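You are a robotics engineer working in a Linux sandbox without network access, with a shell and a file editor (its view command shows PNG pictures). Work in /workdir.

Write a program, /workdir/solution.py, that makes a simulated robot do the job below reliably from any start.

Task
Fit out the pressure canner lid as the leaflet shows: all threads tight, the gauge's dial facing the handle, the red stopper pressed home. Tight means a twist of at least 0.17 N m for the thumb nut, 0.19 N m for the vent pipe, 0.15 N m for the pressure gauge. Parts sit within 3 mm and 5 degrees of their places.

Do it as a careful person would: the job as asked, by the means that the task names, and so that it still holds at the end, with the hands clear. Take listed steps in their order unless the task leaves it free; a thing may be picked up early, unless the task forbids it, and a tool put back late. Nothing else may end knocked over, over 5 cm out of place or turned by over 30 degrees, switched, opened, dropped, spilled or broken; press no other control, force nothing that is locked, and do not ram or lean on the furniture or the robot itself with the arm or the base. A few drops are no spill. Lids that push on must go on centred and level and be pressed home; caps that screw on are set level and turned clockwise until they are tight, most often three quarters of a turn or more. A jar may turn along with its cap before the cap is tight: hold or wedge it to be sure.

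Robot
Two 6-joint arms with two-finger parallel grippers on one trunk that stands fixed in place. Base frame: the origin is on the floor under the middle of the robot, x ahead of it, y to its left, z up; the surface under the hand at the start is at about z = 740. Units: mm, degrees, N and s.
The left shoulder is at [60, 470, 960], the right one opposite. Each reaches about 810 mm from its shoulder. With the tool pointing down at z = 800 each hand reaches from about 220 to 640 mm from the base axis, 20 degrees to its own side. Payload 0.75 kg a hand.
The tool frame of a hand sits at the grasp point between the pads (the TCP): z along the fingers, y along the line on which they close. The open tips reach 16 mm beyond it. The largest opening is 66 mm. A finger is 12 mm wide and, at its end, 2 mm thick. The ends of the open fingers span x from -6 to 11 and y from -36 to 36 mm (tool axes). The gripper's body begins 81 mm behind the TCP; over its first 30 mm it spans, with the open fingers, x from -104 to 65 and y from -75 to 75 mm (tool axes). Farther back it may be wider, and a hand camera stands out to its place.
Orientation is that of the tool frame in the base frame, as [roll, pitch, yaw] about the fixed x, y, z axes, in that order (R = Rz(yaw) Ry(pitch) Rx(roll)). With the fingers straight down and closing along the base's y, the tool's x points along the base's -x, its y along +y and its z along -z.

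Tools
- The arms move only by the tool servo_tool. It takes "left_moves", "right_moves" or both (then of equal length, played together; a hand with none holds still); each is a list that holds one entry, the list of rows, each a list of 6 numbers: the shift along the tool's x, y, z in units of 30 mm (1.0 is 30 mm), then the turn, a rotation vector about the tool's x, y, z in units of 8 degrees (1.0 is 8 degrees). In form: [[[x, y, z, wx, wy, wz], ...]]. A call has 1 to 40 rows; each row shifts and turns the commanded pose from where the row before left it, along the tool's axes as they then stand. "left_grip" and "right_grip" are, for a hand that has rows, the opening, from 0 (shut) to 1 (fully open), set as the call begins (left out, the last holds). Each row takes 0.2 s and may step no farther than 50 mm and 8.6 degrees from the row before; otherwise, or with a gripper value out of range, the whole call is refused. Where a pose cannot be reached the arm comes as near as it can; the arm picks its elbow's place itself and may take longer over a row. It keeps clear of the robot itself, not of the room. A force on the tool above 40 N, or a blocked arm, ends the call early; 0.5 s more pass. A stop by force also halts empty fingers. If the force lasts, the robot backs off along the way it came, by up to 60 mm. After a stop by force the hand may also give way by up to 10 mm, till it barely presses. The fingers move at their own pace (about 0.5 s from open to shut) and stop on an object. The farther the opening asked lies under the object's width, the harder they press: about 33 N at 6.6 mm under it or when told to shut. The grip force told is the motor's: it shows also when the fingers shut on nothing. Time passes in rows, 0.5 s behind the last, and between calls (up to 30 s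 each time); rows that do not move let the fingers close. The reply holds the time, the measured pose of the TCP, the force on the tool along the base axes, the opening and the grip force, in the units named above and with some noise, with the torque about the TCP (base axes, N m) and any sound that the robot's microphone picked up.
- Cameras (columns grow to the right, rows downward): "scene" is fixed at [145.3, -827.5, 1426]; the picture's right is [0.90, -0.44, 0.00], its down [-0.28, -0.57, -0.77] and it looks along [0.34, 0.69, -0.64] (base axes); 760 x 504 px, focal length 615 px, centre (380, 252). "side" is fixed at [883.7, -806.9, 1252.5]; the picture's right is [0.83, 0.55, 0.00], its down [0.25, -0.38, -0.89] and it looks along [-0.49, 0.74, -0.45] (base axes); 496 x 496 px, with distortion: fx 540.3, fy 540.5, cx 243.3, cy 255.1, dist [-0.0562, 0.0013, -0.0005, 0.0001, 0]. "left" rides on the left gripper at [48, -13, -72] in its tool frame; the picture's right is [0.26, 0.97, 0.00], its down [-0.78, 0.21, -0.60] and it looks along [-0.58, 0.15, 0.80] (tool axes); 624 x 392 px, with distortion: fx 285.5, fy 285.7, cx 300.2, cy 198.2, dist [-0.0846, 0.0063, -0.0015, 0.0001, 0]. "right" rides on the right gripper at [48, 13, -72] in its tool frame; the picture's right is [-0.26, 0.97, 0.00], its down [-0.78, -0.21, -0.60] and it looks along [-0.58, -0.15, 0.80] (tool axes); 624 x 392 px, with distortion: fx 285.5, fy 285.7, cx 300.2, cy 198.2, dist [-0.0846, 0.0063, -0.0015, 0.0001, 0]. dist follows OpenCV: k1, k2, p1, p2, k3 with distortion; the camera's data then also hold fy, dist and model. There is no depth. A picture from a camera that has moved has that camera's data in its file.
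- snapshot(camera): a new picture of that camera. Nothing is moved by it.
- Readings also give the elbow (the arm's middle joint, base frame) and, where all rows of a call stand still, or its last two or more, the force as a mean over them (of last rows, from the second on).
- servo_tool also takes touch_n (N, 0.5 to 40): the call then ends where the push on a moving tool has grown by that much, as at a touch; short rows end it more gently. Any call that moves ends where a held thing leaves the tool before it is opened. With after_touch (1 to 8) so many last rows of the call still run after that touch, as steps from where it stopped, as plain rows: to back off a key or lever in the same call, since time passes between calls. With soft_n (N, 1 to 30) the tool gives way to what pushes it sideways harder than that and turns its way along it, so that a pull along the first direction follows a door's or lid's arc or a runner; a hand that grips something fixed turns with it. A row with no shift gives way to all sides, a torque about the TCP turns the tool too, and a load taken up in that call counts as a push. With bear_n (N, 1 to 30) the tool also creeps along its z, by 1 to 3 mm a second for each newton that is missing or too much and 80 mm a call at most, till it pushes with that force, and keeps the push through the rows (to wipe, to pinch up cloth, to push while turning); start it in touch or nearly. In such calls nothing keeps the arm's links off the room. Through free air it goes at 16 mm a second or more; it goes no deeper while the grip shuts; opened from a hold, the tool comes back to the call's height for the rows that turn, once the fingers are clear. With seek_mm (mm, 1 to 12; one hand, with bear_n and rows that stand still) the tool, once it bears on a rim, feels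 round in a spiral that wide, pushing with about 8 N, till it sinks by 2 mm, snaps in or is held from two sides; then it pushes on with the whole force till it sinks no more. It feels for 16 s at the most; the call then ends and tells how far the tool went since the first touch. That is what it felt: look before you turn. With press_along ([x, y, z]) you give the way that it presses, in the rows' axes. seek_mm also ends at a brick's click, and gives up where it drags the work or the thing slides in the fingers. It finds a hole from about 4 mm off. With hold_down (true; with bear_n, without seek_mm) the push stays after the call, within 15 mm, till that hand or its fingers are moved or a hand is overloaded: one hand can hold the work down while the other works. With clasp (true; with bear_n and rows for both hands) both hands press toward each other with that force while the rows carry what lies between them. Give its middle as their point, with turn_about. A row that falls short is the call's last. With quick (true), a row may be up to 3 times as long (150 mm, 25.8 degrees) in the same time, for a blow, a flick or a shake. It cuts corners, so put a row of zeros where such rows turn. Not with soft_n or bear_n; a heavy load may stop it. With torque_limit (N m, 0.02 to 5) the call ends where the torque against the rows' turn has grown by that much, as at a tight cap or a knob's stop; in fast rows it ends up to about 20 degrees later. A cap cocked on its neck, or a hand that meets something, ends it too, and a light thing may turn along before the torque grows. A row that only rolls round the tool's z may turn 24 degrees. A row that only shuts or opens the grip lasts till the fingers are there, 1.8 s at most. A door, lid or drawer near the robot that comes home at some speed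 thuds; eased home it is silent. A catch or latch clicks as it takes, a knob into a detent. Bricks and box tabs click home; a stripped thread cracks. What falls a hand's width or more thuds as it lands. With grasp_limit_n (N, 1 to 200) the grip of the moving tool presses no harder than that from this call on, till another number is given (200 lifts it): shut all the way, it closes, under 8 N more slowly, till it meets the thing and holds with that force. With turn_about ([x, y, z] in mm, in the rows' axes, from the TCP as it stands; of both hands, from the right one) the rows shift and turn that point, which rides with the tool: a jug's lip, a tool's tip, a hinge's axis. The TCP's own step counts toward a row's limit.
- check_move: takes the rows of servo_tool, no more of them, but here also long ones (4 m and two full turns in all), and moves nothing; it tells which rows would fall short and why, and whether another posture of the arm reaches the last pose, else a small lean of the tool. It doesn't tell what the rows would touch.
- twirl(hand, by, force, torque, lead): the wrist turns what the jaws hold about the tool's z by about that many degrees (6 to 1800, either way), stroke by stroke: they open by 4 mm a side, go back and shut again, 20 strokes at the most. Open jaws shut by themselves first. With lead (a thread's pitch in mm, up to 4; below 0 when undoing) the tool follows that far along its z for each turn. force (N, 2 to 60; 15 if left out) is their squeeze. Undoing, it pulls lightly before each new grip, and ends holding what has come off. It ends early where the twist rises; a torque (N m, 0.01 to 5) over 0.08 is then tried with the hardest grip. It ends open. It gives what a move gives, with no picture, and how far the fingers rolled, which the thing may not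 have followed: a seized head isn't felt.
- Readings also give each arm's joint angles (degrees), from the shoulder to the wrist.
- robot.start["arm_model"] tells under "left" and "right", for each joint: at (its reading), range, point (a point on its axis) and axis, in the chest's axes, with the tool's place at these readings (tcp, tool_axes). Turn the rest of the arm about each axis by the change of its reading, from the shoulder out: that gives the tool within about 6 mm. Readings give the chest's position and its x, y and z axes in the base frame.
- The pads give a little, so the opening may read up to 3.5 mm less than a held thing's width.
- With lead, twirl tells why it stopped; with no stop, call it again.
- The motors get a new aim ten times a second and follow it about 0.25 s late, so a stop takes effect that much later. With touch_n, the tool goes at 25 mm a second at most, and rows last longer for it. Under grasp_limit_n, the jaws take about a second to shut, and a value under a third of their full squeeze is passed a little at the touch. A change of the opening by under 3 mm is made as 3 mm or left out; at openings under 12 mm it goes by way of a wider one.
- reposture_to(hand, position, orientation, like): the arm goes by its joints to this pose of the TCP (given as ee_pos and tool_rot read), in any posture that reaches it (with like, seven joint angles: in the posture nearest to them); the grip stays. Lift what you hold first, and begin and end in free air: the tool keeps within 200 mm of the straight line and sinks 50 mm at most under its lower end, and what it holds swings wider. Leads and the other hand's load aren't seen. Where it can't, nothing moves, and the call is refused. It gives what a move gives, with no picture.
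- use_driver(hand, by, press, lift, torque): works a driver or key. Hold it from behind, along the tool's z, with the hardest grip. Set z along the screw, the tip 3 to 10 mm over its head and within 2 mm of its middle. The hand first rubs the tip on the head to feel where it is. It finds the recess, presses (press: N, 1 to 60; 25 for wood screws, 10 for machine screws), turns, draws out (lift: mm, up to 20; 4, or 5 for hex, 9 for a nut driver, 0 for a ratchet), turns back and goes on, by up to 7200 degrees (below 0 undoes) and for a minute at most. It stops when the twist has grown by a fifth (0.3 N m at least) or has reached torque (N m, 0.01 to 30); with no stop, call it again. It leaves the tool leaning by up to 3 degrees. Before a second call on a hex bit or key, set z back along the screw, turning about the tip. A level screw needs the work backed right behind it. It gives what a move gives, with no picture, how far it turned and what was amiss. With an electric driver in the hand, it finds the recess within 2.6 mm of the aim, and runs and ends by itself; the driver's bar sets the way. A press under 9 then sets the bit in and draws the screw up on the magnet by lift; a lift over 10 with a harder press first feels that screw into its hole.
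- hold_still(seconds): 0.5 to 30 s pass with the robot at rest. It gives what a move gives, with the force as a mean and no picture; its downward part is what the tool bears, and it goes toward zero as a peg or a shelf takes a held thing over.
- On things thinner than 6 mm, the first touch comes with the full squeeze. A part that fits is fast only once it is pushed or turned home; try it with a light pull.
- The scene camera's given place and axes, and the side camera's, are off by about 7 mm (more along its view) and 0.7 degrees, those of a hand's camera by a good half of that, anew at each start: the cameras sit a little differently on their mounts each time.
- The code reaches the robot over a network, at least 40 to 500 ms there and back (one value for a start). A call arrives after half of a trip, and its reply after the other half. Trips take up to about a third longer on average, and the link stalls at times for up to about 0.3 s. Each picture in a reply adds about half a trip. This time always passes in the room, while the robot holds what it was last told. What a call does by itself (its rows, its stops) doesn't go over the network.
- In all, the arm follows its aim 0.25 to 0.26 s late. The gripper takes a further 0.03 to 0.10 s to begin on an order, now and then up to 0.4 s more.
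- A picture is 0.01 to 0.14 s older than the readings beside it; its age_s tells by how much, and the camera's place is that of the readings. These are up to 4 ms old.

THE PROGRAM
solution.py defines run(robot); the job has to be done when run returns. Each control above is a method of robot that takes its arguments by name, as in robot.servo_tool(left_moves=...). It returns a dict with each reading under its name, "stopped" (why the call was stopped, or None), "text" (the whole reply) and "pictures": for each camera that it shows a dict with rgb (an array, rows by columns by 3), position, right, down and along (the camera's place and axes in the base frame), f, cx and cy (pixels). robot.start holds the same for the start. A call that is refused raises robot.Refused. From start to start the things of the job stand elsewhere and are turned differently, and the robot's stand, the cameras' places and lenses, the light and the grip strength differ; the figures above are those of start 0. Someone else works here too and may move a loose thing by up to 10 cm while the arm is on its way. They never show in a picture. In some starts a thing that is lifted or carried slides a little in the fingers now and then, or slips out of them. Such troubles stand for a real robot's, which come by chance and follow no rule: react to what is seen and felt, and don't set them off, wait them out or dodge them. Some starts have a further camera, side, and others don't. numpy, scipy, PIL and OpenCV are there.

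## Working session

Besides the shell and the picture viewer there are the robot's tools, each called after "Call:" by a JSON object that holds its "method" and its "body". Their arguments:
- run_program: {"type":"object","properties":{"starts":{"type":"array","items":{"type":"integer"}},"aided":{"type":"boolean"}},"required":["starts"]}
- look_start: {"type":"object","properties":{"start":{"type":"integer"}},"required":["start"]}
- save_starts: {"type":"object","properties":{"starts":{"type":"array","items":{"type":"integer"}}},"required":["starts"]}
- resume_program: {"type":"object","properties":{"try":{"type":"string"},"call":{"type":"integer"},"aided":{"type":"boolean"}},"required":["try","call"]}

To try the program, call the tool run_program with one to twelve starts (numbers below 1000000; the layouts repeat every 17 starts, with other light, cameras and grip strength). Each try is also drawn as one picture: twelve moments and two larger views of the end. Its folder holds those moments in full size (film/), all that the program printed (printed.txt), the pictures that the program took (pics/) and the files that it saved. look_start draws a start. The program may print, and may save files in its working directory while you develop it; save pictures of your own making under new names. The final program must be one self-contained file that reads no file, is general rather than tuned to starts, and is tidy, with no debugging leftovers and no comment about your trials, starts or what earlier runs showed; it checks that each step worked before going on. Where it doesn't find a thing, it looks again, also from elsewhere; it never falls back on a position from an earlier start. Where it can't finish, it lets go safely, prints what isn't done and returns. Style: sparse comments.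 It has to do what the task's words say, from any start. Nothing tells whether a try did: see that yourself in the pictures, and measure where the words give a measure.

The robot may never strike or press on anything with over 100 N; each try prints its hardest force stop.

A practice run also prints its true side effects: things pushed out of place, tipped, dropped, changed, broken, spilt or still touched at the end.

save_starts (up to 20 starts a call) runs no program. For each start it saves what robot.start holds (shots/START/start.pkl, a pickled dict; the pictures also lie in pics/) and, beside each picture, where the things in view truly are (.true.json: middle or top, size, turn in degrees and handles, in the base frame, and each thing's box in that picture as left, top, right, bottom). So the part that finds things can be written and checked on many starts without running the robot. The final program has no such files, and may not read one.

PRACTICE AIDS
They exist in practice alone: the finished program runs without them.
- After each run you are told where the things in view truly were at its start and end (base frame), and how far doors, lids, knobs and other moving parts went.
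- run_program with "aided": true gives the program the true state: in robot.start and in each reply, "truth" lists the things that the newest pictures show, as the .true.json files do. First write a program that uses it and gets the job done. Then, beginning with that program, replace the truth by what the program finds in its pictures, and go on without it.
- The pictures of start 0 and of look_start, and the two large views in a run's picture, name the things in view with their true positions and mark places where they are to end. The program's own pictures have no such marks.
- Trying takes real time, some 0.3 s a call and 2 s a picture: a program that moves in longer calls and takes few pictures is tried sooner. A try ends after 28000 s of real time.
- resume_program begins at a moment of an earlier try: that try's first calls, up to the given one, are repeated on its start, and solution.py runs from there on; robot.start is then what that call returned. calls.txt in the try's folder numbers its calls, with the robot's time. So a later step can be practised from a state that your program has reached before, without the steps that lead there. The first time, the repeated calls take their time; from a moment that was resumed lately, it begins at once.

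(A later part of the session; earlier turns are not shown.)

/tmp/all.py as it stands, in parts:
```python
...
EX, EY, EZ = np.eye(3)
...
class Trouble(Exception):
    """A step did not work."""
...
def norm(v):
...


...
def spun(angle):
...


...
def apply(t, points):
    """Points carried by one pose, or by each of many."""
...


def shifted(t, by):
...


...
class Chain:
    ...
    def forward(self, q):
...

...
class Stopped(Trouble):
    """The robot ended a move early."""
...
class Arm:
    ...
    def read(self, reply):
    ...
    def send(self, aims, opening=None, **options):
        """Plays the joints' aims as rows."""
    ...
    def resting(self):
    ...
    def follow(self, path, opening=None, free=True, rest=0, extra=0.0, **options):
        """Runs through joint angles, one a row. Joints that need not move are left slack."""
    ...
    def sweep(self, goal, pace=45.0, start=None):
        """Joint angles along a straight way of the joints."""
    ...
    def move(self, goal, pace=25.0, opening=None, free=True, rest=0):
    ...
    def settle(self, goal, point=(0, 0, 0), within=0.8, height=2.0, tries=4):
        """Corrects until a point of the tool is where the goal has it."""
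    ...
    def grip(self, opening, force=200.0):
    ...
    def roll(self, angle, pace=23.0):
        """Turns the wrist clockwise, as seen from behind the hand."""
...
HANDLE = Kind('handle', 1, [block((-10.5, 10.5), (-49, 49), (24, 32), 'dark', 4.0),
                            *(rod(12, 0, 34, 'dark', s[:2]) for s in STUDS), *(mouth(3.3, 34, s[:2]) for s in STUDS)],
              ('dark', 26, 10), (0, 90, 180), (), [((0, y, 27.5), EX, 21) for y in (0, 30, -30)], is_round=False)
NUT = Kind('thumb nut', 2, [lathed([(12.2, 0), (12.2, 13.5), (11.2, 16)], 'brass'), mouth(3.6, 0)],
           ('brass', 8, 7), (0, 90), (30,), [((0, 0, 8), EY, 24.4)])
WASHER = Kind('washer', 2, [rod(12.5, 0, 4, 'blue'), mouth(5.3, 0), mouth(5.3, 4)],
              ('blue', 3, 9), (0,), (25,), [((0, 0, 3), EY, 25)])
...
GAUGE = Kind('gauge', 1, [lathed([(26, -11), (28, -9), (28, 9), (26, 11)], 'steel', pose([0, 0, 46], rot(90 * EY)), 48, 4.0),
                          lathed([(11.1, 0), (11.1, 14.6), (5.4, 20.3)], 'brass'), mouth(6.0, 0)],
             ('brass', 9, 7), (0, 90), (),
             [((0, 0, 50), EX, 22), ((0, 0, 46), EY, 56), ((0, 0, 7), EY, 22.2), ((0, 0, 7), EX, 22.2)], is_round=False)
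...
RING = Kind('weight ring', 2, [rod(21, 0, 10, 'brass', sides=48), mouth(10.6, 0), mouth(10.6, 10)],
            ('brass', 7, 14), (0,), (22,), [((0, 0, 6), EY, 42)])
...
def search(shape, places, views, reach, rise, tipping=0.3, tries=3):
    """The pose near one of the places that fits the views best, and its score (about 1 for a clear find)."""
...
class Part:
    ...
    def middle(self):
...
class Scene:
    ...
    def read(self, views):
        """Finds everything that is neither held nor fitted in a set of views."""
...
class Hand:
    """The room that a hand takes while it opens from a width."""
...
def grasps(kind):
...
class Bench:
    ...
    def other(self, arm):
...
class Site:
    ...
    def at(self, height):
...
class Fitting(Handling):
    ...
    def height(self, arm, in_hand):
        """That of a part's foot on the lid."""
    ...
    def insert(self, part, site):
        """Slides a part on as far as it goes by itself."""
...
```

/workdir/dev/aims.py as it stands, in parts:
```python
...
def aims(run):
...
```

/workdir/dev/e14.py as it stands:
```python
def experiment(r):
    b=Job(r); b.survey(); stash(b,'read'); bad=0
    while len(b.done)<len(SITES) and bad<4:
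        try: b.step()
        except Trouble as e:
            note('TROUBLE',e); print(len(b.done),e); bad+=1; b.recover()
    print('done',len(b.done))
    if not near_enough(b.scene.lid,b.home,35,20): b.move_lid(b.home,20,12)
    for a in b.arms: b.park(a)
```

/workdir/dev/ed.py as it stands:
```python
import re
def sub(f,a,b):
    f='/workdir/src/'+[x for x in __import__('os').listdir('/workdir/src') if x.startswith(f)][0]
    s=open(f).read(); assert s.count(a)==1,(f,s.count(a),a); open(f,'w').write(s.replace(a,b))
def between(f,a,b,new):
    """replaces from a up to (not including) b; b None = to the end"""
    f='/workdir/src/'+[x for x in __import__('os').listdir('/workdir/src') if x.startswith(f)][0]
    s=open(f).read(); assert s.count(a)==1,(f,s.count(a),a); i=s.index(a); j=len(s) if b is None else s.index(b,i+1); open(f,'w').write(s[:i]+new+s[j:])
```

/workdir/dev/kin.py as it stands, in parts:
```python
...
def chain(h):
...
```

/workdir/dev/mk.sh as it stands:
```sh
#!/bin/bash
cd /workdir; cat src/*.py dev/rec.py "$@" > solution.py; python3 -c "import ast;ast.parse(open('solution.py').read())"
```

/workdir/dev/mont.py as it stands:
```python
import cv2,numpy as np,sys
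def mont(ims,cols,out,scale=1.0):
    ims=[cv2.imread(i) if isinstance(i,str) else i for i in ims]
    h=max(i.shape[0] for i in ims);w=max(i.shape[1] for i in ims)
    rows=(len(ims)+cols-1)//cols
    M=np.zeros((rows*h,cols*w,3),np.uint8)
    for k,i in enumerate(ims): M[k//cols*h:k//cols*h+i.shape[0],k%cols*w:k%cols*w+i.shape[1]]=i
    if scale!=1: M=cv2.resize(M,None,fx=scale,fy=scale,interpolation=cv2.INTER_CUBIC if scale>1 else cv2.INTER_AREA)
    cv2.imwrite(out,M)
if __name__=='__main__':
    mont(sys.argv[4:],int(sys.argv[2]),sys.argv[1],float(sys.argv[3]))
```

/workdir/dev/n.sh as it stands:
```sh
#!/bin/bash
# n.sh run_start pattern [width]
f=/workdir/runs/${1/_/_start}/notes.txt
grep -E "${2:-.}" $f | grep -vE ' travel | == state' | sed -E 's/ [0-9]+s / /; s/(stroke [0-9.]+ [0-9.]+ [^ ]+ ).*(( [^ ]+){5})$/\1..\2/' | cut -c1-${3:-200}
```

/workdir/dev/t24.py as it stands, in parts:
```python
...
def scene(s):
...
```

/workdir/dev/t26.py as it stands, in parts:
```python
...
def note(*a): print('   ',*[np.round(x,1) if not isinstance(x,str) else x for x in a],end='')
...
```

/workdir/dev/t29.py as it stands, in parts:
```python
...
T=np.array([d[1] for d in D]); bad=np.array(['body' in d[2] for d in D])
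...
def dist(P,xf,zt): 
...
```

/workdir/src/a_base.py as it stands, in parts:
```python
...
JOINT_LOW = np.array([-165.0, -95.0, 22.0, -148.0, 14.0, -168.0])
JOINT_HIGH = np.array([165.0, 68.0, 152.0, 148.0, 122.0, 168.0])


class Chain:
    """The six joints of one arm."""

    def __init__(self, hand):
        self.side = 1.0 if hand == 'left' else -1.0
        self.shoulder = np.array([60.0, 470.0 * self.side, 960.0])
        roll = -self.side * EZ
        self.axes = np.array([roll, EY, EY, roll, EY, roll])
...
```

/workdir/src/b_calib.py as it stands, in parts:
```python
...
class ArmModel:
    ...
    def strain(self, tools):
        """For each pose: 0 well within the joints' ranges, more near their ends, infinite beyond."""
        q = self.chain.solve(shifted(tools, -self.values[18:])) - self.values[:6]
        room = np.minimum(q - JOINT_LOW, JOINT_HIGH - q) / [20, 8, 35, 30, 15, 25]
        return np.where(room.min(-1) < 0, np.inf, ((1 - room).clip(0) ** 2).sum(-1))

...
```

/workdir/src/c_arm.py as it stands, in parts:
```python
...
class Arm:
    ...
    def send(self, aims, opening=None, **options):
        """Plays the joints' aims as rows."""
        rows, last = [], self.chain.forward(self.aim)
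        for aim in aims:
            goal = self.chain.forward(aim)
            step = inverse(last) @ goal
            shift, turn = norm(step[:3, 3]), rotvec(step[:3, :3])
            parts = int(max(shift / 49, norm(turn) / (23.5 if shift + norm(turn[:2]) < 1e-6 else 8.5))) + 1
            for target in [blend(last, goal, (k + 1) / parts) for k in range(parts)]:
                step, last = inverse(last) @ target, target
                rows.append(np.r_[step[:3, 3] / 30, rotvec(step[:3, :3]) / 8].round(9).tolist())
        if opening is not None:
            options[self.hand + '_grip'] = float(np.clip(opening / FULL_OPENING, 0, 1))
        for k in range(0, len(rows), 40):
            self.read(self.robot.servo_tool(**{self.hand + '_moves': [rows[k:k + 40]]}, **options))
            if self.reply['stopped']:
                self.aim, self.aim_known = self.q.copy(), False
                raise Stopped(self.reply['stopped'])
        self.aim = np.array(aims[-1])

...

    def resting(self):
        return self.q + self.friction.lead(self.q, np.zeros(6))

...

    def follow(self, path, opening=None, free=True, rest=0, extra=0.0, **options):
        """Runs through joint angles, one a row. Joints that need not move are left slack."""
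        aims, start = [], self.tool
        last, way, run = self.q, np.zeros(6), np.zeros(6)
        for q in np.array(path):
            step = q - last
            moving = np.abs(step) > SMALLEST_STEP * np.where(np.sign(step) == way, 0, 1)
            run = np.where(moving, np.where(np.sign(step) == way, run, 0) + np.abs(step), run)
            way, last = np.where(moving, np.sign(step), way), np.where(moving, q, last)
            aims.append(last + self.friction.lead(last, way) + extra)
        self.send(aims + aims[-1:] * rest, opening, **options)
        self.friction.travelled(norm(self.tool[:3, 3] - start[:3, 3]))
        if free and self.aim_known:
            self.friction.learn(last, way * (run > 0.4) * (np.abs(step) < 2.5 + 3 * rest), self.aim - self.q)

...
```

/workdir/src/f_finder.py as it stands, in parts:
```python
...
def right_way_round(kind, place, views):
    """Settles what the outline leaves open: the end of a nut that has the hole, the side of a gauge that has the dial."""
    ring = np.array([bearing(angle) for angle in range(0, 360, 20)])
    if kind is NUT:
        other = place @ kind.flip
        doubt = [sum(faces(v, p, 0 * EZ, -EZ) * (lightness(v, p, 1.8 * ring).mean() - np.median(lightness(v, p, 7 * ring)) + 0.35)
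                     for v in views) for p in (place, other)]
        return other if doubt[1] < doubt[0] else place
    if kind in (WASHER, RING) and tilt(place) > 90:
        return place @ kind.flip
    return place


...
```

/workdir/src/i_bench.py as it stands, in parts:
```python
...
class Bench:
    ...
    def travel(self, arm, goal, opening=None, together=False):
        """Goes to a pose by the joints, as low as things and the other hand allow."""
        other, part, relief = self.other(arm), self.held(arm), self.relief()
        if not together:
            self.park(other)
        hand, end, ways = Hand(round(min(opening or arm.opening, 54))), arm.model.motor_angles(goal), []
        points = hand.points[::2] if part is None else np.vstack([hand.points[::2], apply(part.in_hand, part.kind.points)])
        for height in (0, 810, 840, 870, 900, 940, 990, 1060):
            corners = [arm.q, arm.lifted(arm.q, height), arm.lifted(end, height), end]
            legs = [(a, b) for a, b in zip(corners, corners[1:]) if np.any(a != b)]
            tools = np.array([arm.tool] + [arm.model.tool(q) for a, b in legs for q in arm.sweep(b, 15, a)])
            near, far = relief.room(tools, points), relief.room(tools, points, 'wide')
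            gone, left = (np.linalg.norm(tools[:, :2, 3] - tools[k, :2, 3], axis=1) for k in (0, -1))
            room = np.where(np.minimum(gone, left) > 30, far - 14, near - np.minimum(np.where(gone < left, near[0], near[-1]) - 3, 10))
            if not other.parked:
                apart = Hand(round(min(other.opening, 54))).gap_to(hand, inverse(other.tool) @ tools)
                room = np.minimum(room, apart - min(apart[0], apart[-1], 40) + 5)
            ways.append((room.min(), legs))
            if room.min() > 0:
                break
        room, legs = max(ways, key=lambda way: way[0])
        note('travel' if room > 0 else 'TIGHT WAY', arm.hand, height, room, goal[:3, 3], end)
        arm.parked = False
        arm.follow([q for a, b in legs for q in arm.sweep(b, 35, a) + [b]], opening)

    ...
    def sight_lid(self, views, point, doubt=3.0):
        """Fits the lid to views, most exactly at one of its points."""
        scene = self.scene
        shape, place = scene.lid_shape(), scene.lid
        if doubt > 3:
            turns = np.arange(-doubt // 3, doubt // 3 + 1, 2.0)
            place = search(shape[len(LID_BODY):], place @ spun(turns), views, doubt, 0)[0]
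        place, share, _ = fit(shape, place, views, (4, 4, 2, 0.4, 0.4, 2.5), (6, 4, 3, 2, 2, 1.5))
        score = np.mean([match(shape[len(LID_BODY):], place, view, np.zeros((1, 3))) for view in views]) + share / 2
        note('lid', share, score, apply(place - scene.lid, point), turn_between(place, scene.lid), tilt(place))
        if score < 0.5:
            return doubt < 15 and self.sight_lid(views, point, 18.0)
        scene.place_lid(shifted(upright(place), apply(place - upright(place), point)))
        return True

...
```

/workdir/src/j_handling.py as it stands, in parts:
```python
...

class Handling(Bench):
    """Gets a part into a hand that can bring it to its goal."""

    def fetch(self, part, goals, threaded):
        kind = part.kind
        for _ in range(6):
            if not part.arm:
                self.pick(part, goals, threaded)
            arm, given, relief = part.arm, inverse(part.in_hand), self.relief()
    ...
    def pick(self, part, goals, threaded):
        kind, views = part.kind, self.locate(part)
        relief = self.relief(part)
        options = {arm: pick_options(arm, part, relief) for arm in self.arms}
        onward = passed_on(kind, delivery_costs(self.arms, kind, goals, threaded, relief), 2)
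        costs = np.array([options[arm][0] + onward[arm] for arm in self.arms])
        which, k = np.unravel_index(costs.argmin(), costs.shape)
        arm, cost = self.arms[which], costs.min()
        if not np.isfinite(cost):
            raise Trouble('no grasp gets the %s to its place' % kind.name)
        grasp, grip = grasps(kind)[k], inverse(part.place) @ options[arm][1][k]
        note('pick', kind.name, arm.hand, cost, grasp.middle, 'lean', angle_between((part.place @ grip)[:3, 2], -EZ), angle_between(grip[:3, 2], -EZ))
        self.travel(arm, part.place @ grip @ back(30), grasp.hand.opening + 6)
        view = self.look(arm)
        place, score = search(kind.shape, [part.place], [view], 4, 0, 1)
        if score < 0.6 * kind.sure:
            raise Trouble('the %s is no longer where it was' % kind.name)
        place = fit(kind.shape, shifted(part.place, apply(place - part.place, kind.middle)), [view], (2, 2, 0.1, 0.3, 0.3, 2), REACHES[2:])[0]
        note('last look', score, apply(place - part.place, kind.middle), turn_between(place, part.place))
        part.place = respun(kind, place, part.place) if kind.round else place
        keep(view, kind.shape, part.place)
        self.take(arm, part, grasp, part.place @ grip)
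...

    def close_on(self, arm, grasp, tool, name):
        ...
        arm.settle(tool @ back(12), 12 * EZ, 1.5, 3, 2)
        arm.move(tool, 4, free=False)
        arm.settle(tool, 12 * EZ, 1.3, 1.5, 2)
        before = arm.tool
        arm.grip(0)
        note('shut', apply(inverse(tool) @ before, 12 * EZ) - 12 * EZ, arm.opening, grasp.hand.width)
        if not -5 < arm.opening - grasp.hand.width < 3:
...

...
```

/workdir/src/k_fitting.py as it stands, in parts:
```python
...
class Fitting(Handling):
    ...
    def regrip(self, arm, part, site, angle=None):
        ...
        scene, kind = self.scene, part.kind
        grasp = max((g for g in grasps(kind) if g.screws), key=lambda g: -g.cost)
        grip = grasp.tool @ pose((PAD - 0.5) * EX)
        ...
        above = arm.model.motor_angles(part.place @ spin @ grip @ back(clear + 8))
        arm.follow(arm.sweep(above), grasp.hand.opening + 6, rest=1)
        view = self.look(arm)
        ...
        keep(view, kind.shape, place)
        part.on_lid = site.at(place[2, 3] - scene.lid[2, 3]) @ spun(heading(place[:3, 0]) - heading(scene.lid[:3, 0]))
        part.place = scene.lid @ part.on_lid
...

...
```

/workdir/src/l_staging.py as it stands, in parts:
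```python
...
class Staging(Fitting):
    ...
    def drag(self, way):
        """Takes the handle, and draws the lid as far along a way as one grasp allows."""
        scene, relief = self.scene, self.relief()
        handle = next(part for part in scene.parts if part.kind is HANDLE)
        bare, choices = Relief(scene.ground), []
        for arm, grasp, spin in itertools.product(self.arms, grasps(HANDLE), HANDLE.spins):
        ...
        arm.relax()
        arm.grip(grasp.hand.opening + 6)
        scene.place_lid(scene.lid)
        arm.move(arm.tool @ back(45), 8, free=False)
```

```bash
cd /workdir; cat > /tmp/x.py <<'E'
exec(open('/workdir/dev/t29.py').read().split("for name,pts")[0])
from scipy.optimize import least_squares
def pts(p):
    S=p[3:].reshape(-1,3); return np.vstack([S,S*[1,-1,1]])
def room(Ts,p): return dist(apply(Ts,pts(p)),p[0],p[1]).min(1)-p[2]
S0=np.array([[-104,15,-115],[-10,75,-90],[60,20,-75],[0,36,10],[0,50,-40],[0,30,-160],[-40,40,-90],[-100,15,-90]],float)
p0=np.r_[180,833,10,S0.ravel()]
r=least_squares(lambda p:np.r_[room(B,p),room(T[~bad],p).clip(max=0),0.15*(p-p0)],p0)
print(r.x[:3],r.x[3:].reshape(-1,3).round(),np.percentile(room(B,r.x),[0,5,50,95,100]),np.sort(room(T[~bad],r.x))[:6])
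for w in (54,24):
  P=Hand(w).points
  for xf,zt in ((170,833),(180,833),(185,840),(175,845)):
    d=dist(apply(B,P),xf,zt).min(1); a=dist(apply(T,P),xf,zt).min(1); print(w,xf,zt,np.percentile(d,[0,5,50,95,100]),(a[~bad]<d.max()).sum())
E
python3 /tmp/x.py
```

```text
93 93
[197.91 851.27  -1.02] [[ -93.   10. -113.]
 [  -3.   64.  -85.]
 [  44.   -0.  -83.]
 [   7.   17.   -6.]
 [  -3.   41.  -48.]
 [   5.   29. -159.]
 [ -12.   45.  -92.]
 [ -86.   15. -106.]] [-11.66  -5.35   0.1    5.9    9.75] [-8.23 -6.27 -3.88 -3.66 -3.33 -2.27]
54 170 833 [-48.92 -35.52  -4.07   8.89  14.02] 119
54 180 833 [-48.92 -39.23  -9.92   1.03   4.02] 104
54 185 840 [-55.92 -46.23 -15.44  -4.32  -0.98] 110
54 175 845 [-59.86 -42.84 -12.69   0.9    9.02] 138
24 170 833 [-48.92 -35.52  -4.07  13.62  16.28] 110
24 180 833 [-48.92 -39.23  -9.17   4.85   6.93] 95
24 185 840 [-55.92 -46.23 -14.97  -1.01   0.22] 92
24 175 845 [-59.86 -42.84 -12.69   6.03   9.02] 121
```

```bash
cd /workdir; for r in 018_13 018_7 018_1; do echo $r; dev/n.sh $r ' lid |STEP|regrip' 90 | awk '/ lid /{z+=$7; printf "%s%.1f(%s) ", "", z, $4} /STEP/{printf "\n%s %s: ",$3,$4} /regrip/{printf "[n%s] ", $6}' ; echo; done
```

```text
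018_13

handle : 0.4(0.74) -0.1(0.60) 
first thumb: 0.4(0.72) 0.5(0.78) [n74.6]] 0.6(0.71) [n73.3]] 0.6(0.74) [n72.6]] 0.4(0.74) [n72.1]] 0.5(0.76) [n70.8]] 0.4(0.78) [n70.4]] 0.3(0.77) [n69.5]] 0.4(0.68) 
second thumb: 2.1(0.78) 0.9(0.81) [n73.3]] 1.3(0.91) [n73.2]] 0.2(0.63) [n75.1]] 0.6(0.62) [n74.6]] 0.7(0.90) [n72.3]] 1.1(0.79) [n70.7]] 0.1(0.85) [n70.3]] 0.1(0.67) 
washer of: 0.4(0.61) 0.2(0.69) 
washer of: 1.5(0.61) 0.3(0.53) 
vent pipe: 0.3(0.92) 0.3(lid) 
vent pipe: 0.4(0.86) 0.4(lid) 
vent pipe: 0.3(0.90) 0.3(lid) 
vent pipe: 0.4(0.87) 0.4(lid) 
018_7

handle : -0.5(0.75) 0.5(0.60) 
first thumb: -0.4(0.71) -1.0(0.71) [n74.9]] -0.8(0.73) [n73.8]] -1.0(0.74) [n72.8]] -0.4(0.43) -0.5(0.71) [n72.3]] -0.4(0.72) [n69.9]] 0.4(0.61) 
second thumb: 0.9(0.73) 0.9(lid) 
second thumb: 0.7(0.58) 0.7(lid) 
second thumb: 0.6(0.55) 0.6(lid) 
second thumb: 0.6(0.59) 0.6(lid) 
018_1

handle : -1.1(0.55) 0.6(0.70) 
second thumb: -0.1(0.78) 0.2(0.86) [n74.6]] 0.1(0.91) [n73.9]] 0.1(0.90) [n73.3]] 0.1(0.89) [n72.3]] 0.1(0.80) [n71.4]] 0.2(0.84) [n71.1]] 0.2(0.82) [n70.4]] 0.2(0.85) 
first thumb: 0.3(0.67) 0.1(0.65) [n74.5]] 1.0(0.73) [n73.3]] 0.4(0.70) [n72.4]] 0.1(0.69) [n72.2]] 0.5(0.72) [n70.9]] 0.3(0.65) [n70.3]] 0.5(0.62) [n69.0]] 0.5(0.82) 
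washer of: 
washer of: 
washer of: 0.0(0.50) -1.3(0.79) 
washer of: 
washer of: 
```

```bash
cd /workdir; cat > /tmp/x.py <<'E'
exec(open('/workdir/dev/ed.py').read())
sub('a_','''JOINT_HIGH = np.array([165.0, 68.0, 152.0, 148.0, 122.0, 168.0])
''','''JOINT_HIGH = np.array([165.0, 68.0, 152.0, 148.0, 122.0, 168.0])
PLANK_EDGE = np.array([198.0, 851.0])
KNUCKLES = np.array([(x, side * y, z) for side in (1, -1) for x, y, z in
                     [(-93, 10, -113), (-3, 64, -85), (44, 0, -83), (7, 17, -6), (-3, 41, -48), (5, 29, -159)]])


def off_plank(tools):
    """How much room a hand has to spare from the plank that the arms stand on."""
    return np.linalg.norm((apply(tools, KNUCKLES)[..., ::2] - PLANK_EDGE).clip(0), axis=-1).min(-1) - 12
''')
sub('b_','''        return np.where(room.min(-1) < 0, np.inf''','''        room = np.concatenate([room, off_plank(tools)[..., None] / 20], -1)
        return np.where(room.min(-1) < 0, np.inf''')
sub('b_',"0 well within the joints' ranges, more near their ends, infinite beyond.","0 well within the arm's range, more near its ends, infinite beyond.")
between('c_',"            if self.reply['stopped']:","    def resting(","""            if self.reply['stopped'] or 'out of reach' in self.reply['text']:
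                self.aim, self.aim_known = self.q.copy(), False
                raise Stopped(self.reply['stopped'] or 'a pose is out of reach')
        self.aim = np.array(aims[-1])

    def anchor(self):
        \"\"\"In free air: sets the commanded pose, which drifts in long turns and is uncertain after a stop.\"\"\"
        aim = self.aim if self.aim_known else self.resting()
        goal = self.chain.forward(aim)
        try:
            self.read(self.robot.reposture_to(
                hand=self.hand, position=goal[:3, 3].tolist(), like=np.insert(aim, 2, 0).tolist(),
                orientation=Rotation.from_matrix(goal[:3, :3]).as_euler('xyz', degrees=True).tolist()))
        except self.robot.Refused as refusal:
            note('REFUSED', refusal)
            return
        self.aim, self.aim_known = aim, not self.reply['stopped']
        if self.reply['stopped']:
            raise Stopped(self.reply['stopped'])

""")
sub('c_','''        self.send(aims + aims[-1:] * rest, opening, **options)
''','''        self.send(aims + aims[-1:] * rest, opening, **options)
        if anchor:
            self.anchor()
''')
sub('c_',"rest=0, extra=0.0, **options","rest=0, extra=0.0, anchor=False, **options")
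sub('i_',"+ [b]], opening)","+ [b]], opening, anchor=True)")
sub('i_',"            if not other.parked:\n                apart","            room = np.minimum(room, off_plank(tools) + 3)\n            if not other.parked:\n                apart")
sub('l_','''        scene, relief = self.scene, self.relief()
        handle = next(part for part in scene.parts if part.kind is HANDLE)
''','''        scene = self.scene
        handle = next(part for part in scene.parts if part.kind is HANDLE)
        relief = self.relief(handle)
''')
sub('k_',"grasp = max((g for g in grasps(kind) if g.screws), key=lambda g: -g.cost)","grasp = max((g for g in grasps(kind) if g.screws), key=lambda g: g.cost if kind is NUT else -g.cost)")
sub('k_',"arm.follow(arm.sweep(above), grasp.hand.opening + 6, rest=1)","""arm.grip(grasp.hand.opening + 6)
        arm.follow([np.r_[above[:5], arm.q[5]]], free=False)
        arm.roll(arm.side * (arm.aim[5] - above[5]))
        arm.anchor()""")
sub('k_',"        arm.grip(grasp.hand.opening + 6)\n        arm.follow([np.r_","        arm.follow([np.r_")
sub('k_',"part.on_lid = site.at(place[2, 3] - scene.lid[2, 3]) @","part.on_lid = site.at(np.clip(place[2, 3] - scene.lid[2, 3], site.home, site.slid)) @")
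sub('j_',"""        place, score = search(kind.shape, [part.place], [view], 4, 0, 1)
""","""        place, score = search(kind.shape, [part.place], [view], 4, 0, 1)
        place = along_sight(place, view, kind.middle, part.middle[2])
""")
sub('j_','''class Handling(Bench):''','''def along_sight(place, view, point, height):
    """A pose, shifted along the line of sight until one of its points is at this height."""
    point = apply(place, point)
    return shifted(place, (point - view.eye) * (height - point[2]) / (point - view.eye)[2])


class Handling(Bench):''')
sub('j_',"""        arm.move(tool, 4, free=False)
        arm.settle(tool, 12 * EZ, 1.3, 1.5, 2)
""","""        arm.move(tool, 4, free=False)
        arm.settle(tool, 12 * EZ, 1.3, 1.5, 2)
        if norm(apply(arm.tool - tool, 12 * EZ)) > 6:
            raise Trouble('the fingers do not get round the %s' % name)
""")
# dial side: lying gauges have it below for now
sub('f_','''    if kind in (WASHER, RING) and''','''    if kind is GAUGE and place[2, 0] < -0.5:
        return place @ spun(180.0)
    if kind in (WASHER, RING) and''')
E
python3 /tmp/x.py; dev/mk.sh dev/e14.py
```

```text
(no output)
```

Call:
{"method": "run_program", "body": {"starts": [1,7,13,15], "aided": true}}

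```text
start 1: the program ran to its end; ended at 1245 s after 847 calls; force stops 0; side effects: canner nut1 is still touched; picture: runs/021_start1/film.png
truly, at the start (base frame, mm): canner lid middle [399.0, -92.0, 780.0], turned -92.0 degrees; bridge handle middle [532.0, 213.0, 763.0], turned 51.0 degrees; sealing washer middle [375.0, 210.0, 759.0], turned -90.0 degrees; sealing washer middle [375.0, 150.0, 759.0], turned -90.0 degrees; pressure regulator middle [410.0, -452.0, 773.0], turned -167.0 degrees; weight ring middle [320.0, -344.0, 755.0], turned -40.0 degrees; weight ring middle [423.0, -337.0, 755.0], turned -77.0 degrees; thumb nut middle [368.0, 299.0, 754.0], turned -31.0 degrees; thumb nut middle [283.0, 187.0, 758.0], turned -144.0 degrees; vent pipe middle [278.0, 266.0, 759.0], turned 99.0 degrees; pressure gauge middle [490.0, -378.0, 761.0], turned 42.0 degrees; safety stopper middle [280.0, 95.0, 759.0], turned 110.0 degrees; canner parts board middle [405.0, 180.0, 751.0], turned -90.0 degrees; canner parts board middle [383.0, -376.0, 749.0], turned -94.0 degrees
truly, at the end (base frame, mm): canner lid middle [313.0, -92.0, 780.0], turned -49.0 degrees; bridge handle middle [313.0, -92.0, 793.0], turned -48.0 degrees; sealing washer middle [375.0, 210.0, 759.0], turned -90.0 degrees; sealing washer middle [375.0, 150.0, 759.0], turned -90.0 degrees; pressure regulator middle [410.0, -452.0, 773.0], turned -167.0 degrees; weight ring middle [320.0, -344.0, 755.0], turned -40.0 degrees; weight ring middle [423.0, -337.0, 755.0], turned -77.0 degrees; thumb nut middle [351.0, -135.0, 818.0], turned 98.0 degrees; thumb nut middle [250.0, 446.0, 1010.0], turned -105.0 degrees; vent pipe middle [276.0, 266.0, 759.0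], turned 132.0 degrees; pressure gauge middle [490.0, -378.0, 761.0], turned 42.0 degrees; safety stopper middle [280.0, 95.0, 759.0], turned 110.0 degrees; canner parts board middle [383.0, -376.0, 749.0], turned -94.0 degrees; canner parts board middle [405.0, 180.0, 751.0], turned -90.0 degrees
2 the lid is not recognised
2 the lid is not recognised
2 the lid is not recognised
2 the lid is not recognised
done 2
le "solution.py", line 2083, in experiment
    if not near_enough(b.scene.lid,b.home,35,20): b.move_lid(b.home,20,12)
                                                  ~~~~~~~~~~^^^^^^^^^^^^^^
  File "solution.py", line 1896, in move_lid
    self.find_lid()
    ~~~~~~~~~~~~~^^
  File "solution.py", line 1463, in find_lid
    self.scene.read(self.look_round())
    ~~~~~~~~~~~~~~~^^^^^^^^^^^^^^^^^^^
  File "solution.py", line 1072, in read
    self.place_lid(find_lid(views, tones, self.lid_shape()))
                   ~~~~~~~~^^^^^^^^^^^^^^^^^^^^^^^^^^^^^^^^
  File "solution.py", line 981, in find_lid
    raise Trouble('the lid is not recognised')
<run_path>.Trouble: the lid is not recognised

calls 847 clock 1245 real 1541 cpu 189

start 7: the program ran to its end; ended at 1512 s after 1032 calls; force stops 0; side effects: canner vent is still touched; picture: runs/021_start7/film.png
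truly, at the start (base frame, mm): canner lid middle [406.0, 19.0, 780.0], turned -90.0 degrees; bridge handle middle [550.0, 289.0, 763.0], turned 38.0 degrees; sealing washer middle [375.0, 310.0, 759.0], turned -90.0 degrees; sealing washer middle [375.0, 250.0, 759.0], turned -90.0 degrees; pressure regulator middle [281.0, -238.0, 773.0], turned 161.0 degrees; weight ring middle [399.0, -377.0, 755.0], turned 94.0 degrees; weight ring middle [328.0, -378.0, 755.0], turned 89.0 degrees; thumb nut middle [310.0, 368.0, 758.0], turned 61.0 degrees; thumb nut middle [265.0, 349.0, 758.0], turned 159.0 degrees; vent pipe middle [445.0, 373.0, 759.0], turned 67.0 degrees; pressure gauge middle [512.0, -240.0, 761.0], turned 114.0 degrees; safety stopper middle [328.0, 404.0, 751.0], turned -178.0 degrees; canner parts board middle [405.0, 280.0, 751.0], turned -90.0 degrees; canner lid leaflet middle [684.0, -34.0, 873.0], turned -88.0 degrees; canner parts board middle [403.0, -277.0, 749.0], turned -94.0 degrees
truly, at the end (base frame, mm): canner lid middle [403.0, 16.0, 780.0], turned -89.0 degrees; bridge handle middle [402.0, 16.0, 793.0], turned 90.0 degrees; sealing washer middle [329.0, 46.0, 784.0], turned 121.0 degrees; sealing washer middle [478.0, 17.0, 784.0], turned 16.0 degrees; pressure regulator middle [281.0, -238.0, 773.0], turned 161.0 degrees; weight ring middle [399.0, -377.0, 755.0], turned 94.0 degrees; weight ring middle [328.0, -378.0, 755.0], turned 89.0 degrees; thumb nut middle [402.0, 74.0, 818.0], turned 135.0 degrees; thumb nut middle [403.0, -42.0, 818.0], turned 137.0 degrees; vent pipe middle [244.0, -450.0, 1034.0], turned -45.0 degrees; pressure gauge middle [512.0, -240.0, 761.0], turned 114.0 degrees; safety stopper middle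 [328.0, 404.0, 751.0], turned -178.0 degrees; canner parts board middle [405.0, 280.0, 751.0], turned -90.0 degrees; canner parts board middle [403.0, -277.0, 749.0], turned -94.0 degrees; blue t-shirt middle [585.0, -566.0, 768.0], its own corners (two of the hem, then the upper outer ends) [[522.0, -548.0, 742.0], [551.0, -635.0, 742.0], [581.0, -662.0, 741.0], [541.0, -484.0, 741.0]], the middle of its top edge [685.0, -587.0, 742.0], 20% lying open
5 the lid is no longer where it was
5 the lid is not recognised
5 the lid is not recognised
5 the lid is not recognised
done 5
calls 1032 clock 1512 real 1990 cpu 186

start 13: the program ran to its end; ended at 1177 s after 837 calls; force stops 0; side effects: none; picture: runs/021_start13/film.png
truly, at the start (base frame, mm): canner lid middle [397.0, 59.0, 780.0], turned -89.0 degrees; bridge handle middle [551.0, 330.0, 763.0], turned -23.0 degrees; sealing washer middle [358.0, 373.0, 759.0], turned -93.0 degrees; sealing washer middle [355.0, 313.0, 759.0], turned -93.0 degrees; pressure regulator middle [386.0, -328.0, 773.0], turned 63.0 degrees; weight ring middle [359.0, -237.0, 755.0], turned -177.0 degrees; weight ring middle [279.0, -258.0, 755.0], turned 7.0 degrees; thumb nut middle [289.0, 249.0, 758.0], turned -139.0 degrees; thumb nut middle [376.0, 254.0, 758.0], turned -77.0 degrees; vent pipe middle [354.0, 444.0, 759.0], turned 24.0 degrees; pressure gauge middle [453.0, -258.0, 761.0], turned -130.0 degrees; safety stopper middle [473.0, 434.0, 759.0], turned 127.0 degrees; canner parts board middle [381.0, -224.0, 749.0], turned -85.0 degrees; canner parts board middle [386.0, 342.0, 751.0], turned -93.0 degrees; canner lid leaflet middle [681.0, 36.0, 873.0], turned -86.0 degrees
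truly, at the end (base frame, mm): canner lid middle [392.0, 64.0, 780.0], turned -89.0 degrees; bridge handle middle [392.0, 64.0, 793.0], turned -89.0 degrees; sealing washer middle [468.0, 66.0, 784.0], turned 14.0 degrees; sealing washer middle [320.0, 93.0, 784.0], turned 117.0 degrees; pressure regulator middle [386.0, -328.0, 773.0], turned 63.0 degrees; weight ring middle [359.0, -237.0, 755.0], turned -177.0 degrees; weight ring middle [279.0, -258.0, 755.0], turned 7.0 degrees; thumb nut middle [394.0, 6.0, 818.0], turned -27.0 degrees; thumb nut middle [391.0, 122.0, 818.0], turned 109.0 degrees; vent pipe middle [320.0, 92.0, 809.0], turned -37.0 degrees; pressure gauge middle [453.0, -258.0, 761.0], turned -130.0 degrees; safety stopper middle [473.0, 434.0, 759.0], turned 127.0 degrees; canner parts board middle [386.0, 342.0, 751.0], turned -93.0 degrees; canner parts board middle [381.0, -224.0, 749.0], turned -85.0 degrees; canner lid leaflet middle [681.0, 36.0, 873.0], turned -86.0 degrees; blue t-shirt middle [585.0, -516.0, 768.0], its own corners (two of the hem, then the upper outer ends) [[522.0, -498.0, 742.0], [551.0, -585.0, 742.0], [581.0, -612.0, 741.0], [541.0, -433.0, 741.0]], the middle of its top edge [685.0, -537.0, 742.0], 20% lying open
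5 the fingers did not close on the vent pipe
5 the lid is no longer where it was
Traceback (most recent call last):
  File "solution.py", line 2073, in run
    try: experiment(r)
         ~~~~~~~~~~^^^
  File "solution.py", line 2079, in experiment
    try: b.step()
         ~~~~~~^^
  File "solution.py", line 1988, in step
    self.screw(part, site)
    ~~~~~~~~~~^^^^^^^^^^^^
  File "solution.py", line 1787, in screw
    tight = self.turn(arm, site, in_hand)
  File "solution.py", line 1743, in turn
    while arm.side * arm.aim[5] > -STROKE:
          ^^^^^^^^
AttributeError: 'NoneType' object has no attribute 'side'

calls 837 clock 1176 real 1535 cpu 123

start 15: the program ran to its end; ended at 2101 s after 1236 calls; force stops 0; side effects: none; picture: runs/021_start15/film.png
truly, at the start (base frame, mm): canner lid middle [452.0, 87.0, 780.0], turned -92.0 degrees; bridge handle middle [569.0, 359.0, 763.0], turned -171.0 degrees; sealing washer middle [407.0, 402.0, 759.0], turned -89.0 degrees; sealing washer middle [408.0, 342.0, 759.0], turned -89.0 degrees; pressure regulator middle [309.0, -233.0, 773.0], turned -177.0 degrees; weight ring middle [569.0, -182.0, 755.0], turned -57.0 degrees; weight ring middle [562.0, -271.0, 755.0], turned 59.0 degrees; thumb nut middle [380.0, 475.0, 758.0], turned 27.0 degrees; thumb nut middle [343.0, 332.0, 758.0], turned 85.0 degrees; vent pipe middle [301.0, 276.0, 759.0], turned -50.0 degrees; pressure gauge middle [458.0, -192.0, 761.0], turned 161.0 degrees; safety stopper middle [508.0, 506.0, 750.0], turned -174.0 degrees; canner parts board middle [438.0, 372.0, 751.0], turned -89.0 degrees; canner parts board middle [455.0, -180.0, 749.0], turned -90.0 degrees; canner lid leaflet middle [737.0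, 80.0, 873.0], turned -87.0 degrees
truly, at the end (base frame, mm): canner lid middle [353.0, 82.0, 780.0], turned -6.0 degrees; bridge handle middle [353.0, 83.0, 793.0], turned -6.0 degrees; sealing washer middle [362.0, 157.0, 784.0], turned -156.0 degrees; sealing washer middle [316.0, 14.0, 784.0], turned -83.0 degrees; pressure regulator middle [309.0, -233.0, 773.0], turned -177.0 degrees; weight ring middle [569.0, -182.0, 755.0], turned -57.0 degrees; weight ring middle [562.0, -271.0, 755.0], turned 59.0 degrees; thumb nut middle [296.0, 89.0, 818.0], turned -176.0 degrees; thumb nut middle [411.0, 76.0, 818.0], turned 145.0 degrees; vent pipe middle [316.0, 14.0, 810.0], turned 114.0 degrees; pressure gauge middle [458.0, -192.0, 761.0], turned 161.0 degrees; safety stopper middle [508.0, 506.0, 750.0], turned -174.0 degrees; canner parts board middle [455.0, -180.0, 749.0], turned -90.0 degrees; canner parts board middle [438.0, 372.0, 751.0], turned -89.0 degrees; canner lid leaflet middle [737.0, 80.0, 873.0], turned -87.0 degrees
3 the lid is no longer where it was
5 the lid is no longer where it was
Traceback (most recent call last):
  File "solution.py", line 2073, in run
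    try: experiment(r)
         ~~~~~~~~~~^^^
  File "solution.py", line 2079, in experiment
    try: b.step()
         ~~~~~~^^
  File "solution.py", line 1988, in step
    self.screw(part, site)
    ~~~~~~~~~~^^^^^^^^^^^^
  File "solution.py", line 1787, in screw
    tight = self.turn(arm, site, in_hand)
  File "solution.py", line 1743, in turn
    while arm.side * arm.aim[5] > -STROKE:
          ^^^^^^^^
AttributeError: 'NoneType' object has no attribute 'side'

calls 1236 clock 2100 real 2350 cpu 244
```

```bash
cd /workdir; grep -c REFUSED runs/021_*/notes.txt; dev/n.sh 021_13 . 190 | awk '/STEP vent/{f=1} f' | head -42; echo; dev/n.sh 021_15 . 190 | awk '/STEP vent/{f=1} f' | head -30
```

```text
runs/021_start1/notes.txt:0
runs/021_start13/notes.txt:0
runs/021_start15/notes.txt:0
runs/021_start7/notes.txt:0
#658 STEP vent pipe
#658 stage 145 28.05 28.05 [-3.0 2.2] 1.36
#664 locate vent pipe 1.22 1.22 [0.2 0.1 -0.6] 105.00 105.34 105.00
#664 pick vent pipe left 16.10 (0, 0, 7.5) lean 15.34 90.00
#667 last look 1.25 [0.0 0.4 -0.0] 0.02
#670 shut [-0.4 0.4 -0.6] 23.40 24.60
#672 hold vent pipe 1.04 [-13.2 0.5 11.7] [-0.8 0.5 0.6] [0.0 -0.5 -0.4] 23.40
#672 direct left inf 89.50
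#672 hand over vent pipe left [391.0 12.0 869.8] (0, 0, 7.5) 180.00 90.50
#675 hold vent pipe 0.90 [-13.2 0.5 11.8] [0.0 -0.0 0.2] [-0.0 0.5 0.4] 23.40
#679 sees 0.83 [-0.4 2.4 -3.4] 1.90
#681 sees 0.71 [-0.4 -2.1 0.6] 1.29
#684 shut [-0.2 0.1 -0.4] 23.60 24.60
#689 hold vent pipe 0.85 [2.5 -1.2 25.9] [0.7 -1.2 0.8] [1.7 3.3 -0.1] 23.60
#689 direct right inf 176.09
#689 hand over vent pipe right [395.0 9.2 920.7] (0, 0, 7.5) 0.00 176.09
#692 hold vent pipe 0.77 [2.0 -1.2 26.9] [-0.5 -0.1 1.0] [0.1 0.1 -0.0] 23.60
#696 sees 0.59 [-3.0 6.5 -1.1] 2.46
#698 sees 0.49 [1.4 1.2 -0.5] 0.74
#703 shut [-1.5 0.8 -1.1] 6.70 24.60
#705 TROUBLE the fingers did not close on the vent pipe
#714 STEP vent pipe
#714 direct right inf 175.92
#714 hand over vent pipe right [395.0 9.2 920.8] (0, 0, 7.5) 0.00 175.92
#719 hold vent pipe 0.72 [1.9 -1.2 27.0] [-0.0 0.0 0.1] [-0.1 0.1 -0.0] 23.40
#723 sees 0.64 [-0.6 -3.7 -4.7] 1.78
#725 sees 0.71 [-0.2 -6.7 0.1] 1.06
#728 shut [-0.3 0.7 -0.4] 23.40 24.60
#733 hold vent pipe 1.05 [2.8 0.6 -5.7] [1.1 0.6 -2.4] [1.7 -1.1 0.0] 23.40
#733 direct left 0.00 1.99
#737 hold vent pipe 0.94 [3.4 0.8 -6.0] [0.6 0.2 -0.3] [-0.6 0.1 -0.0] 23.40
#737 lid 0.58 0.58 [-0.4 0.7 -0.6] 0.28 0.09
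#746 insert vent pipe 0 [-0.9 -0.6 4.1] [-1.4 1.0 0.0] [-0.8 -0.8 -1.9] [0.1 -0.3 -4.2] [0.1 -0.3 -4.2] [-7.6 9.7 9.2]
#752 stroke 49.88 23.40 -67:0.00 -23:0.11 21:0.02 66:0.02 111:0.13 149:0.04
#758 lid 0.57 0.49 [-0.4 0.3 0.5] 0.47 0.29
#758 lid 0.56 0.51 [-0.4 0.2 0.5] 0.49 0.34
#758 regrip 0.68 [0.1 -0.0 50.2] -22.73
#768 stroke 49.59 23.40 -106:0.04 .. -16:0.07 28:0.06 73:0.07 118:0.14 149:0.01
#774 lid 0.58 0.54 [0.1 2.3 -0.5] 0.33 0.08
#774 regrip 0.69 [-0.0 -0.0 49.5] 36.62
#796 stroke 48.09 23.20 -105:0.13 .. 104:0.00 119:-0.06 134:-0.02 149:0.05 149:0.10
#802 lid 0.55 0.53 [-0.5 0.6 0.3] 0.23 0.07

#1134 STEP vent pipe
#1134 stage 121 22.50 22.50 [-95.5 2.0] 86.59
#1140 locate vent pipe 1.27 1.24 [0.2 0.2 0.4] 104.99 105.39 105.01
#1140 pick vent pipe left 8.39 (0, 0, 7.5) lean 0.39 105.00
#1143 last look 1.32 [0.2 0.3 -0.0] 0.98
#1146 shut [-0.1 -0.2 0.1] 24.00 24.60
#1148 hold vent pipe 1.07 [-12.9 0.6 14.8] [-0.8 0.6 0.7] [-0.1 -0.3 -0.2] 24.00
#1148 direct left inf 104.62
#1148 hand over vent pipe left [377.8 59.6 846.9] (0, 0, 7.5) 0.00 104.62
#1151 hold vent pipe 0.79 [-13.7 0.5 16.1] [-0.8 -0.1 1.2] [-0.1 -0.1 -0.3] 24.00
#1155 sees 0.63 [-0.8 -1.6 0.9] 1.81
#1157 sees 0.57 [0.6 1.8 -1.2] 1.56
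#1162 shut [0.1 -0.4 -0.2] 24.00 24.60
#1167 hold vent pipe 0.88 [1.8 0.3 -2.1] [0.3 0.3 1.5] [1.0 0.5 -0.0] 24.00
#1167 direct right 0.00 1.10
#1171 hold vent pipe 0.95 [2.1 0.4 -2.4] [0.3 0.1 -0.3] [-0.0 -0.1 -0.0] 24.00
#1171 lid 0.58 0.67 [-1.0 0.0 1.8] 0.51 0.42
#1177 insert vent pipe 0 [0.2 0.5 4.0] [0.4 -0.8 -0.6] [0.6 -0.9 -2.2] [0.7 -0.8 -2.3] [0.8 -0.7 -2.4] [4.0 6.7 12.3]
#1183 stroke 51.63 23.70 -69:0.02 -24:0.08 20:0.03 65:0.04 110:0.06 149:0.06
#1189 lid 0.53 0.52 [0.5 -1.1 0.2] 0.35 0.34
#1189 regrip 0.71 [-0.2 -0.0 51.6] 95.83
#1200 stroke 50.66 24.00 -110:0.11 .. -20:0.03 24:0.07 69:0.08 114:0.03 149:0.05
#1206 lid 0.54 0.53 [-0.7 -1.1 -0.2] 0.40 0.17
#1206 regrip 0.72 [-0.0 0.0 50.4] 150.98
#1224 stroke 49.01 23.70 -111:0.14 .. 98:0.10 113:0.14 128:0.13 144:0.11 149:0.07
#1230 lid 0.26 0.23 [-0.2 -0.4 -1.1] 0.15 0.14
#1230 lid 0.34 0.38 [-2.1 -1.8 -0.3] 0.94 0.32
#1230 TROUBLE the lid is no longer where it was
#1236 STEP vent pipe
#1236 Traceback (most recent call last):
```

```bash
cd /workdir; dev/n.sh 021_13 ' lid |TROUBLE' | tail -4;  dev/n.sh 021_7 ' lid |TROUBLE' | tail -12 | head -7; dev/n.sh 021_1 ' lid |TROUBLE|drag|stage' | tail -22 | head -18; dev/n.sh 021_15 'TROUBLE'; python3 dev/show.py 021_15 2 624 1206 1230 1171 021_13 802 696 698
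```

```text
#802 lid 0.55 0.53 [-0.5 0.6 0.3] 0.23 0.07
#831 lid 0.57 0.50 [-0.5 0.3 0.0] 0.17 0.14
#831 lid 0.57 0.49 [-0.5 0.3 0.0] 0.21 0.18
#831 TROUBLE the lid is no longer where it was
#825 lid 0.55 0.40 [-0.8 -0.4 0.8] 0.12 0.09
#831 lid 0.53 0.45 [-0.0 0.0 0.1] 0.19 0.15
#831 lid 0.53 0.45 [-0.0 0.0 0.1] 0.19 0.15
#909 TROUBLE the lid is not recognised
#915 lid 0.55 0.39 [0.5 0.2 0.9] 0.80 0.30
#915 lid 0.55 0.38 [0.4 0.2 1.0] 0.77 0.31
#921 lid 0.54 0.48 [-0.2 -0.1 -0.1] 0.28 0.28
#407 lid 0.21 0.22 [-1.8 2.8 0.1] 6.20 0.24
#483 TROUBLE the lid is not recognised
#485 stage 97 28.35 28.35 [-87.2 -1.3] 59.55
#503 lid 0.21 0.21 [1.1 0.4 0.5] 0.69 0.11
#503 lid 0.29 0.29 [1.6 1.0 -1.5] 6.55 0.14
#509 lid 0.19 0.20 [-7.9 -5.2 -0.0] 2.92 0.66
#509 lid 0.19 0.22 [-7.0 4.7 1.9] 5.76 0.19
#585 TROUBLE the lid is not recognised
#591 lid 0.19 0.20 [1.5 0.4 0.6] 0.91 0.13
#591 lid 0.27 0.31 [4.7 1.4 -2.1] 7.45 0.11
#597 lid 0.21 0.22 [-10.2 1.4 0.4] 0.52 0.46
#597 lid 0.16 0.13 [-14.7 3.0 -1.2] 0.47 0.15
#673 TROUBLE the lid is not recognised
#679 lid 0.23 0.26 [2.1 0.5 -0.6] 0.89 0.07
#679 lid 0.26 0.31 [-2.5 1.0 -3.2] 6.09 0.18
#685 lid 0.19 0.22 [-7.8 -5.4 0.2] 2.80 0.45
#685 lid 0.20 0.23 [-7.4 4.7 1.7] 5.01 0.10
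#761 TROUBLE the lid is not recognised
#1072 TROUBLE the lid is no longer where it was
#1230 TROUBLE the lid is no longer where it was
```

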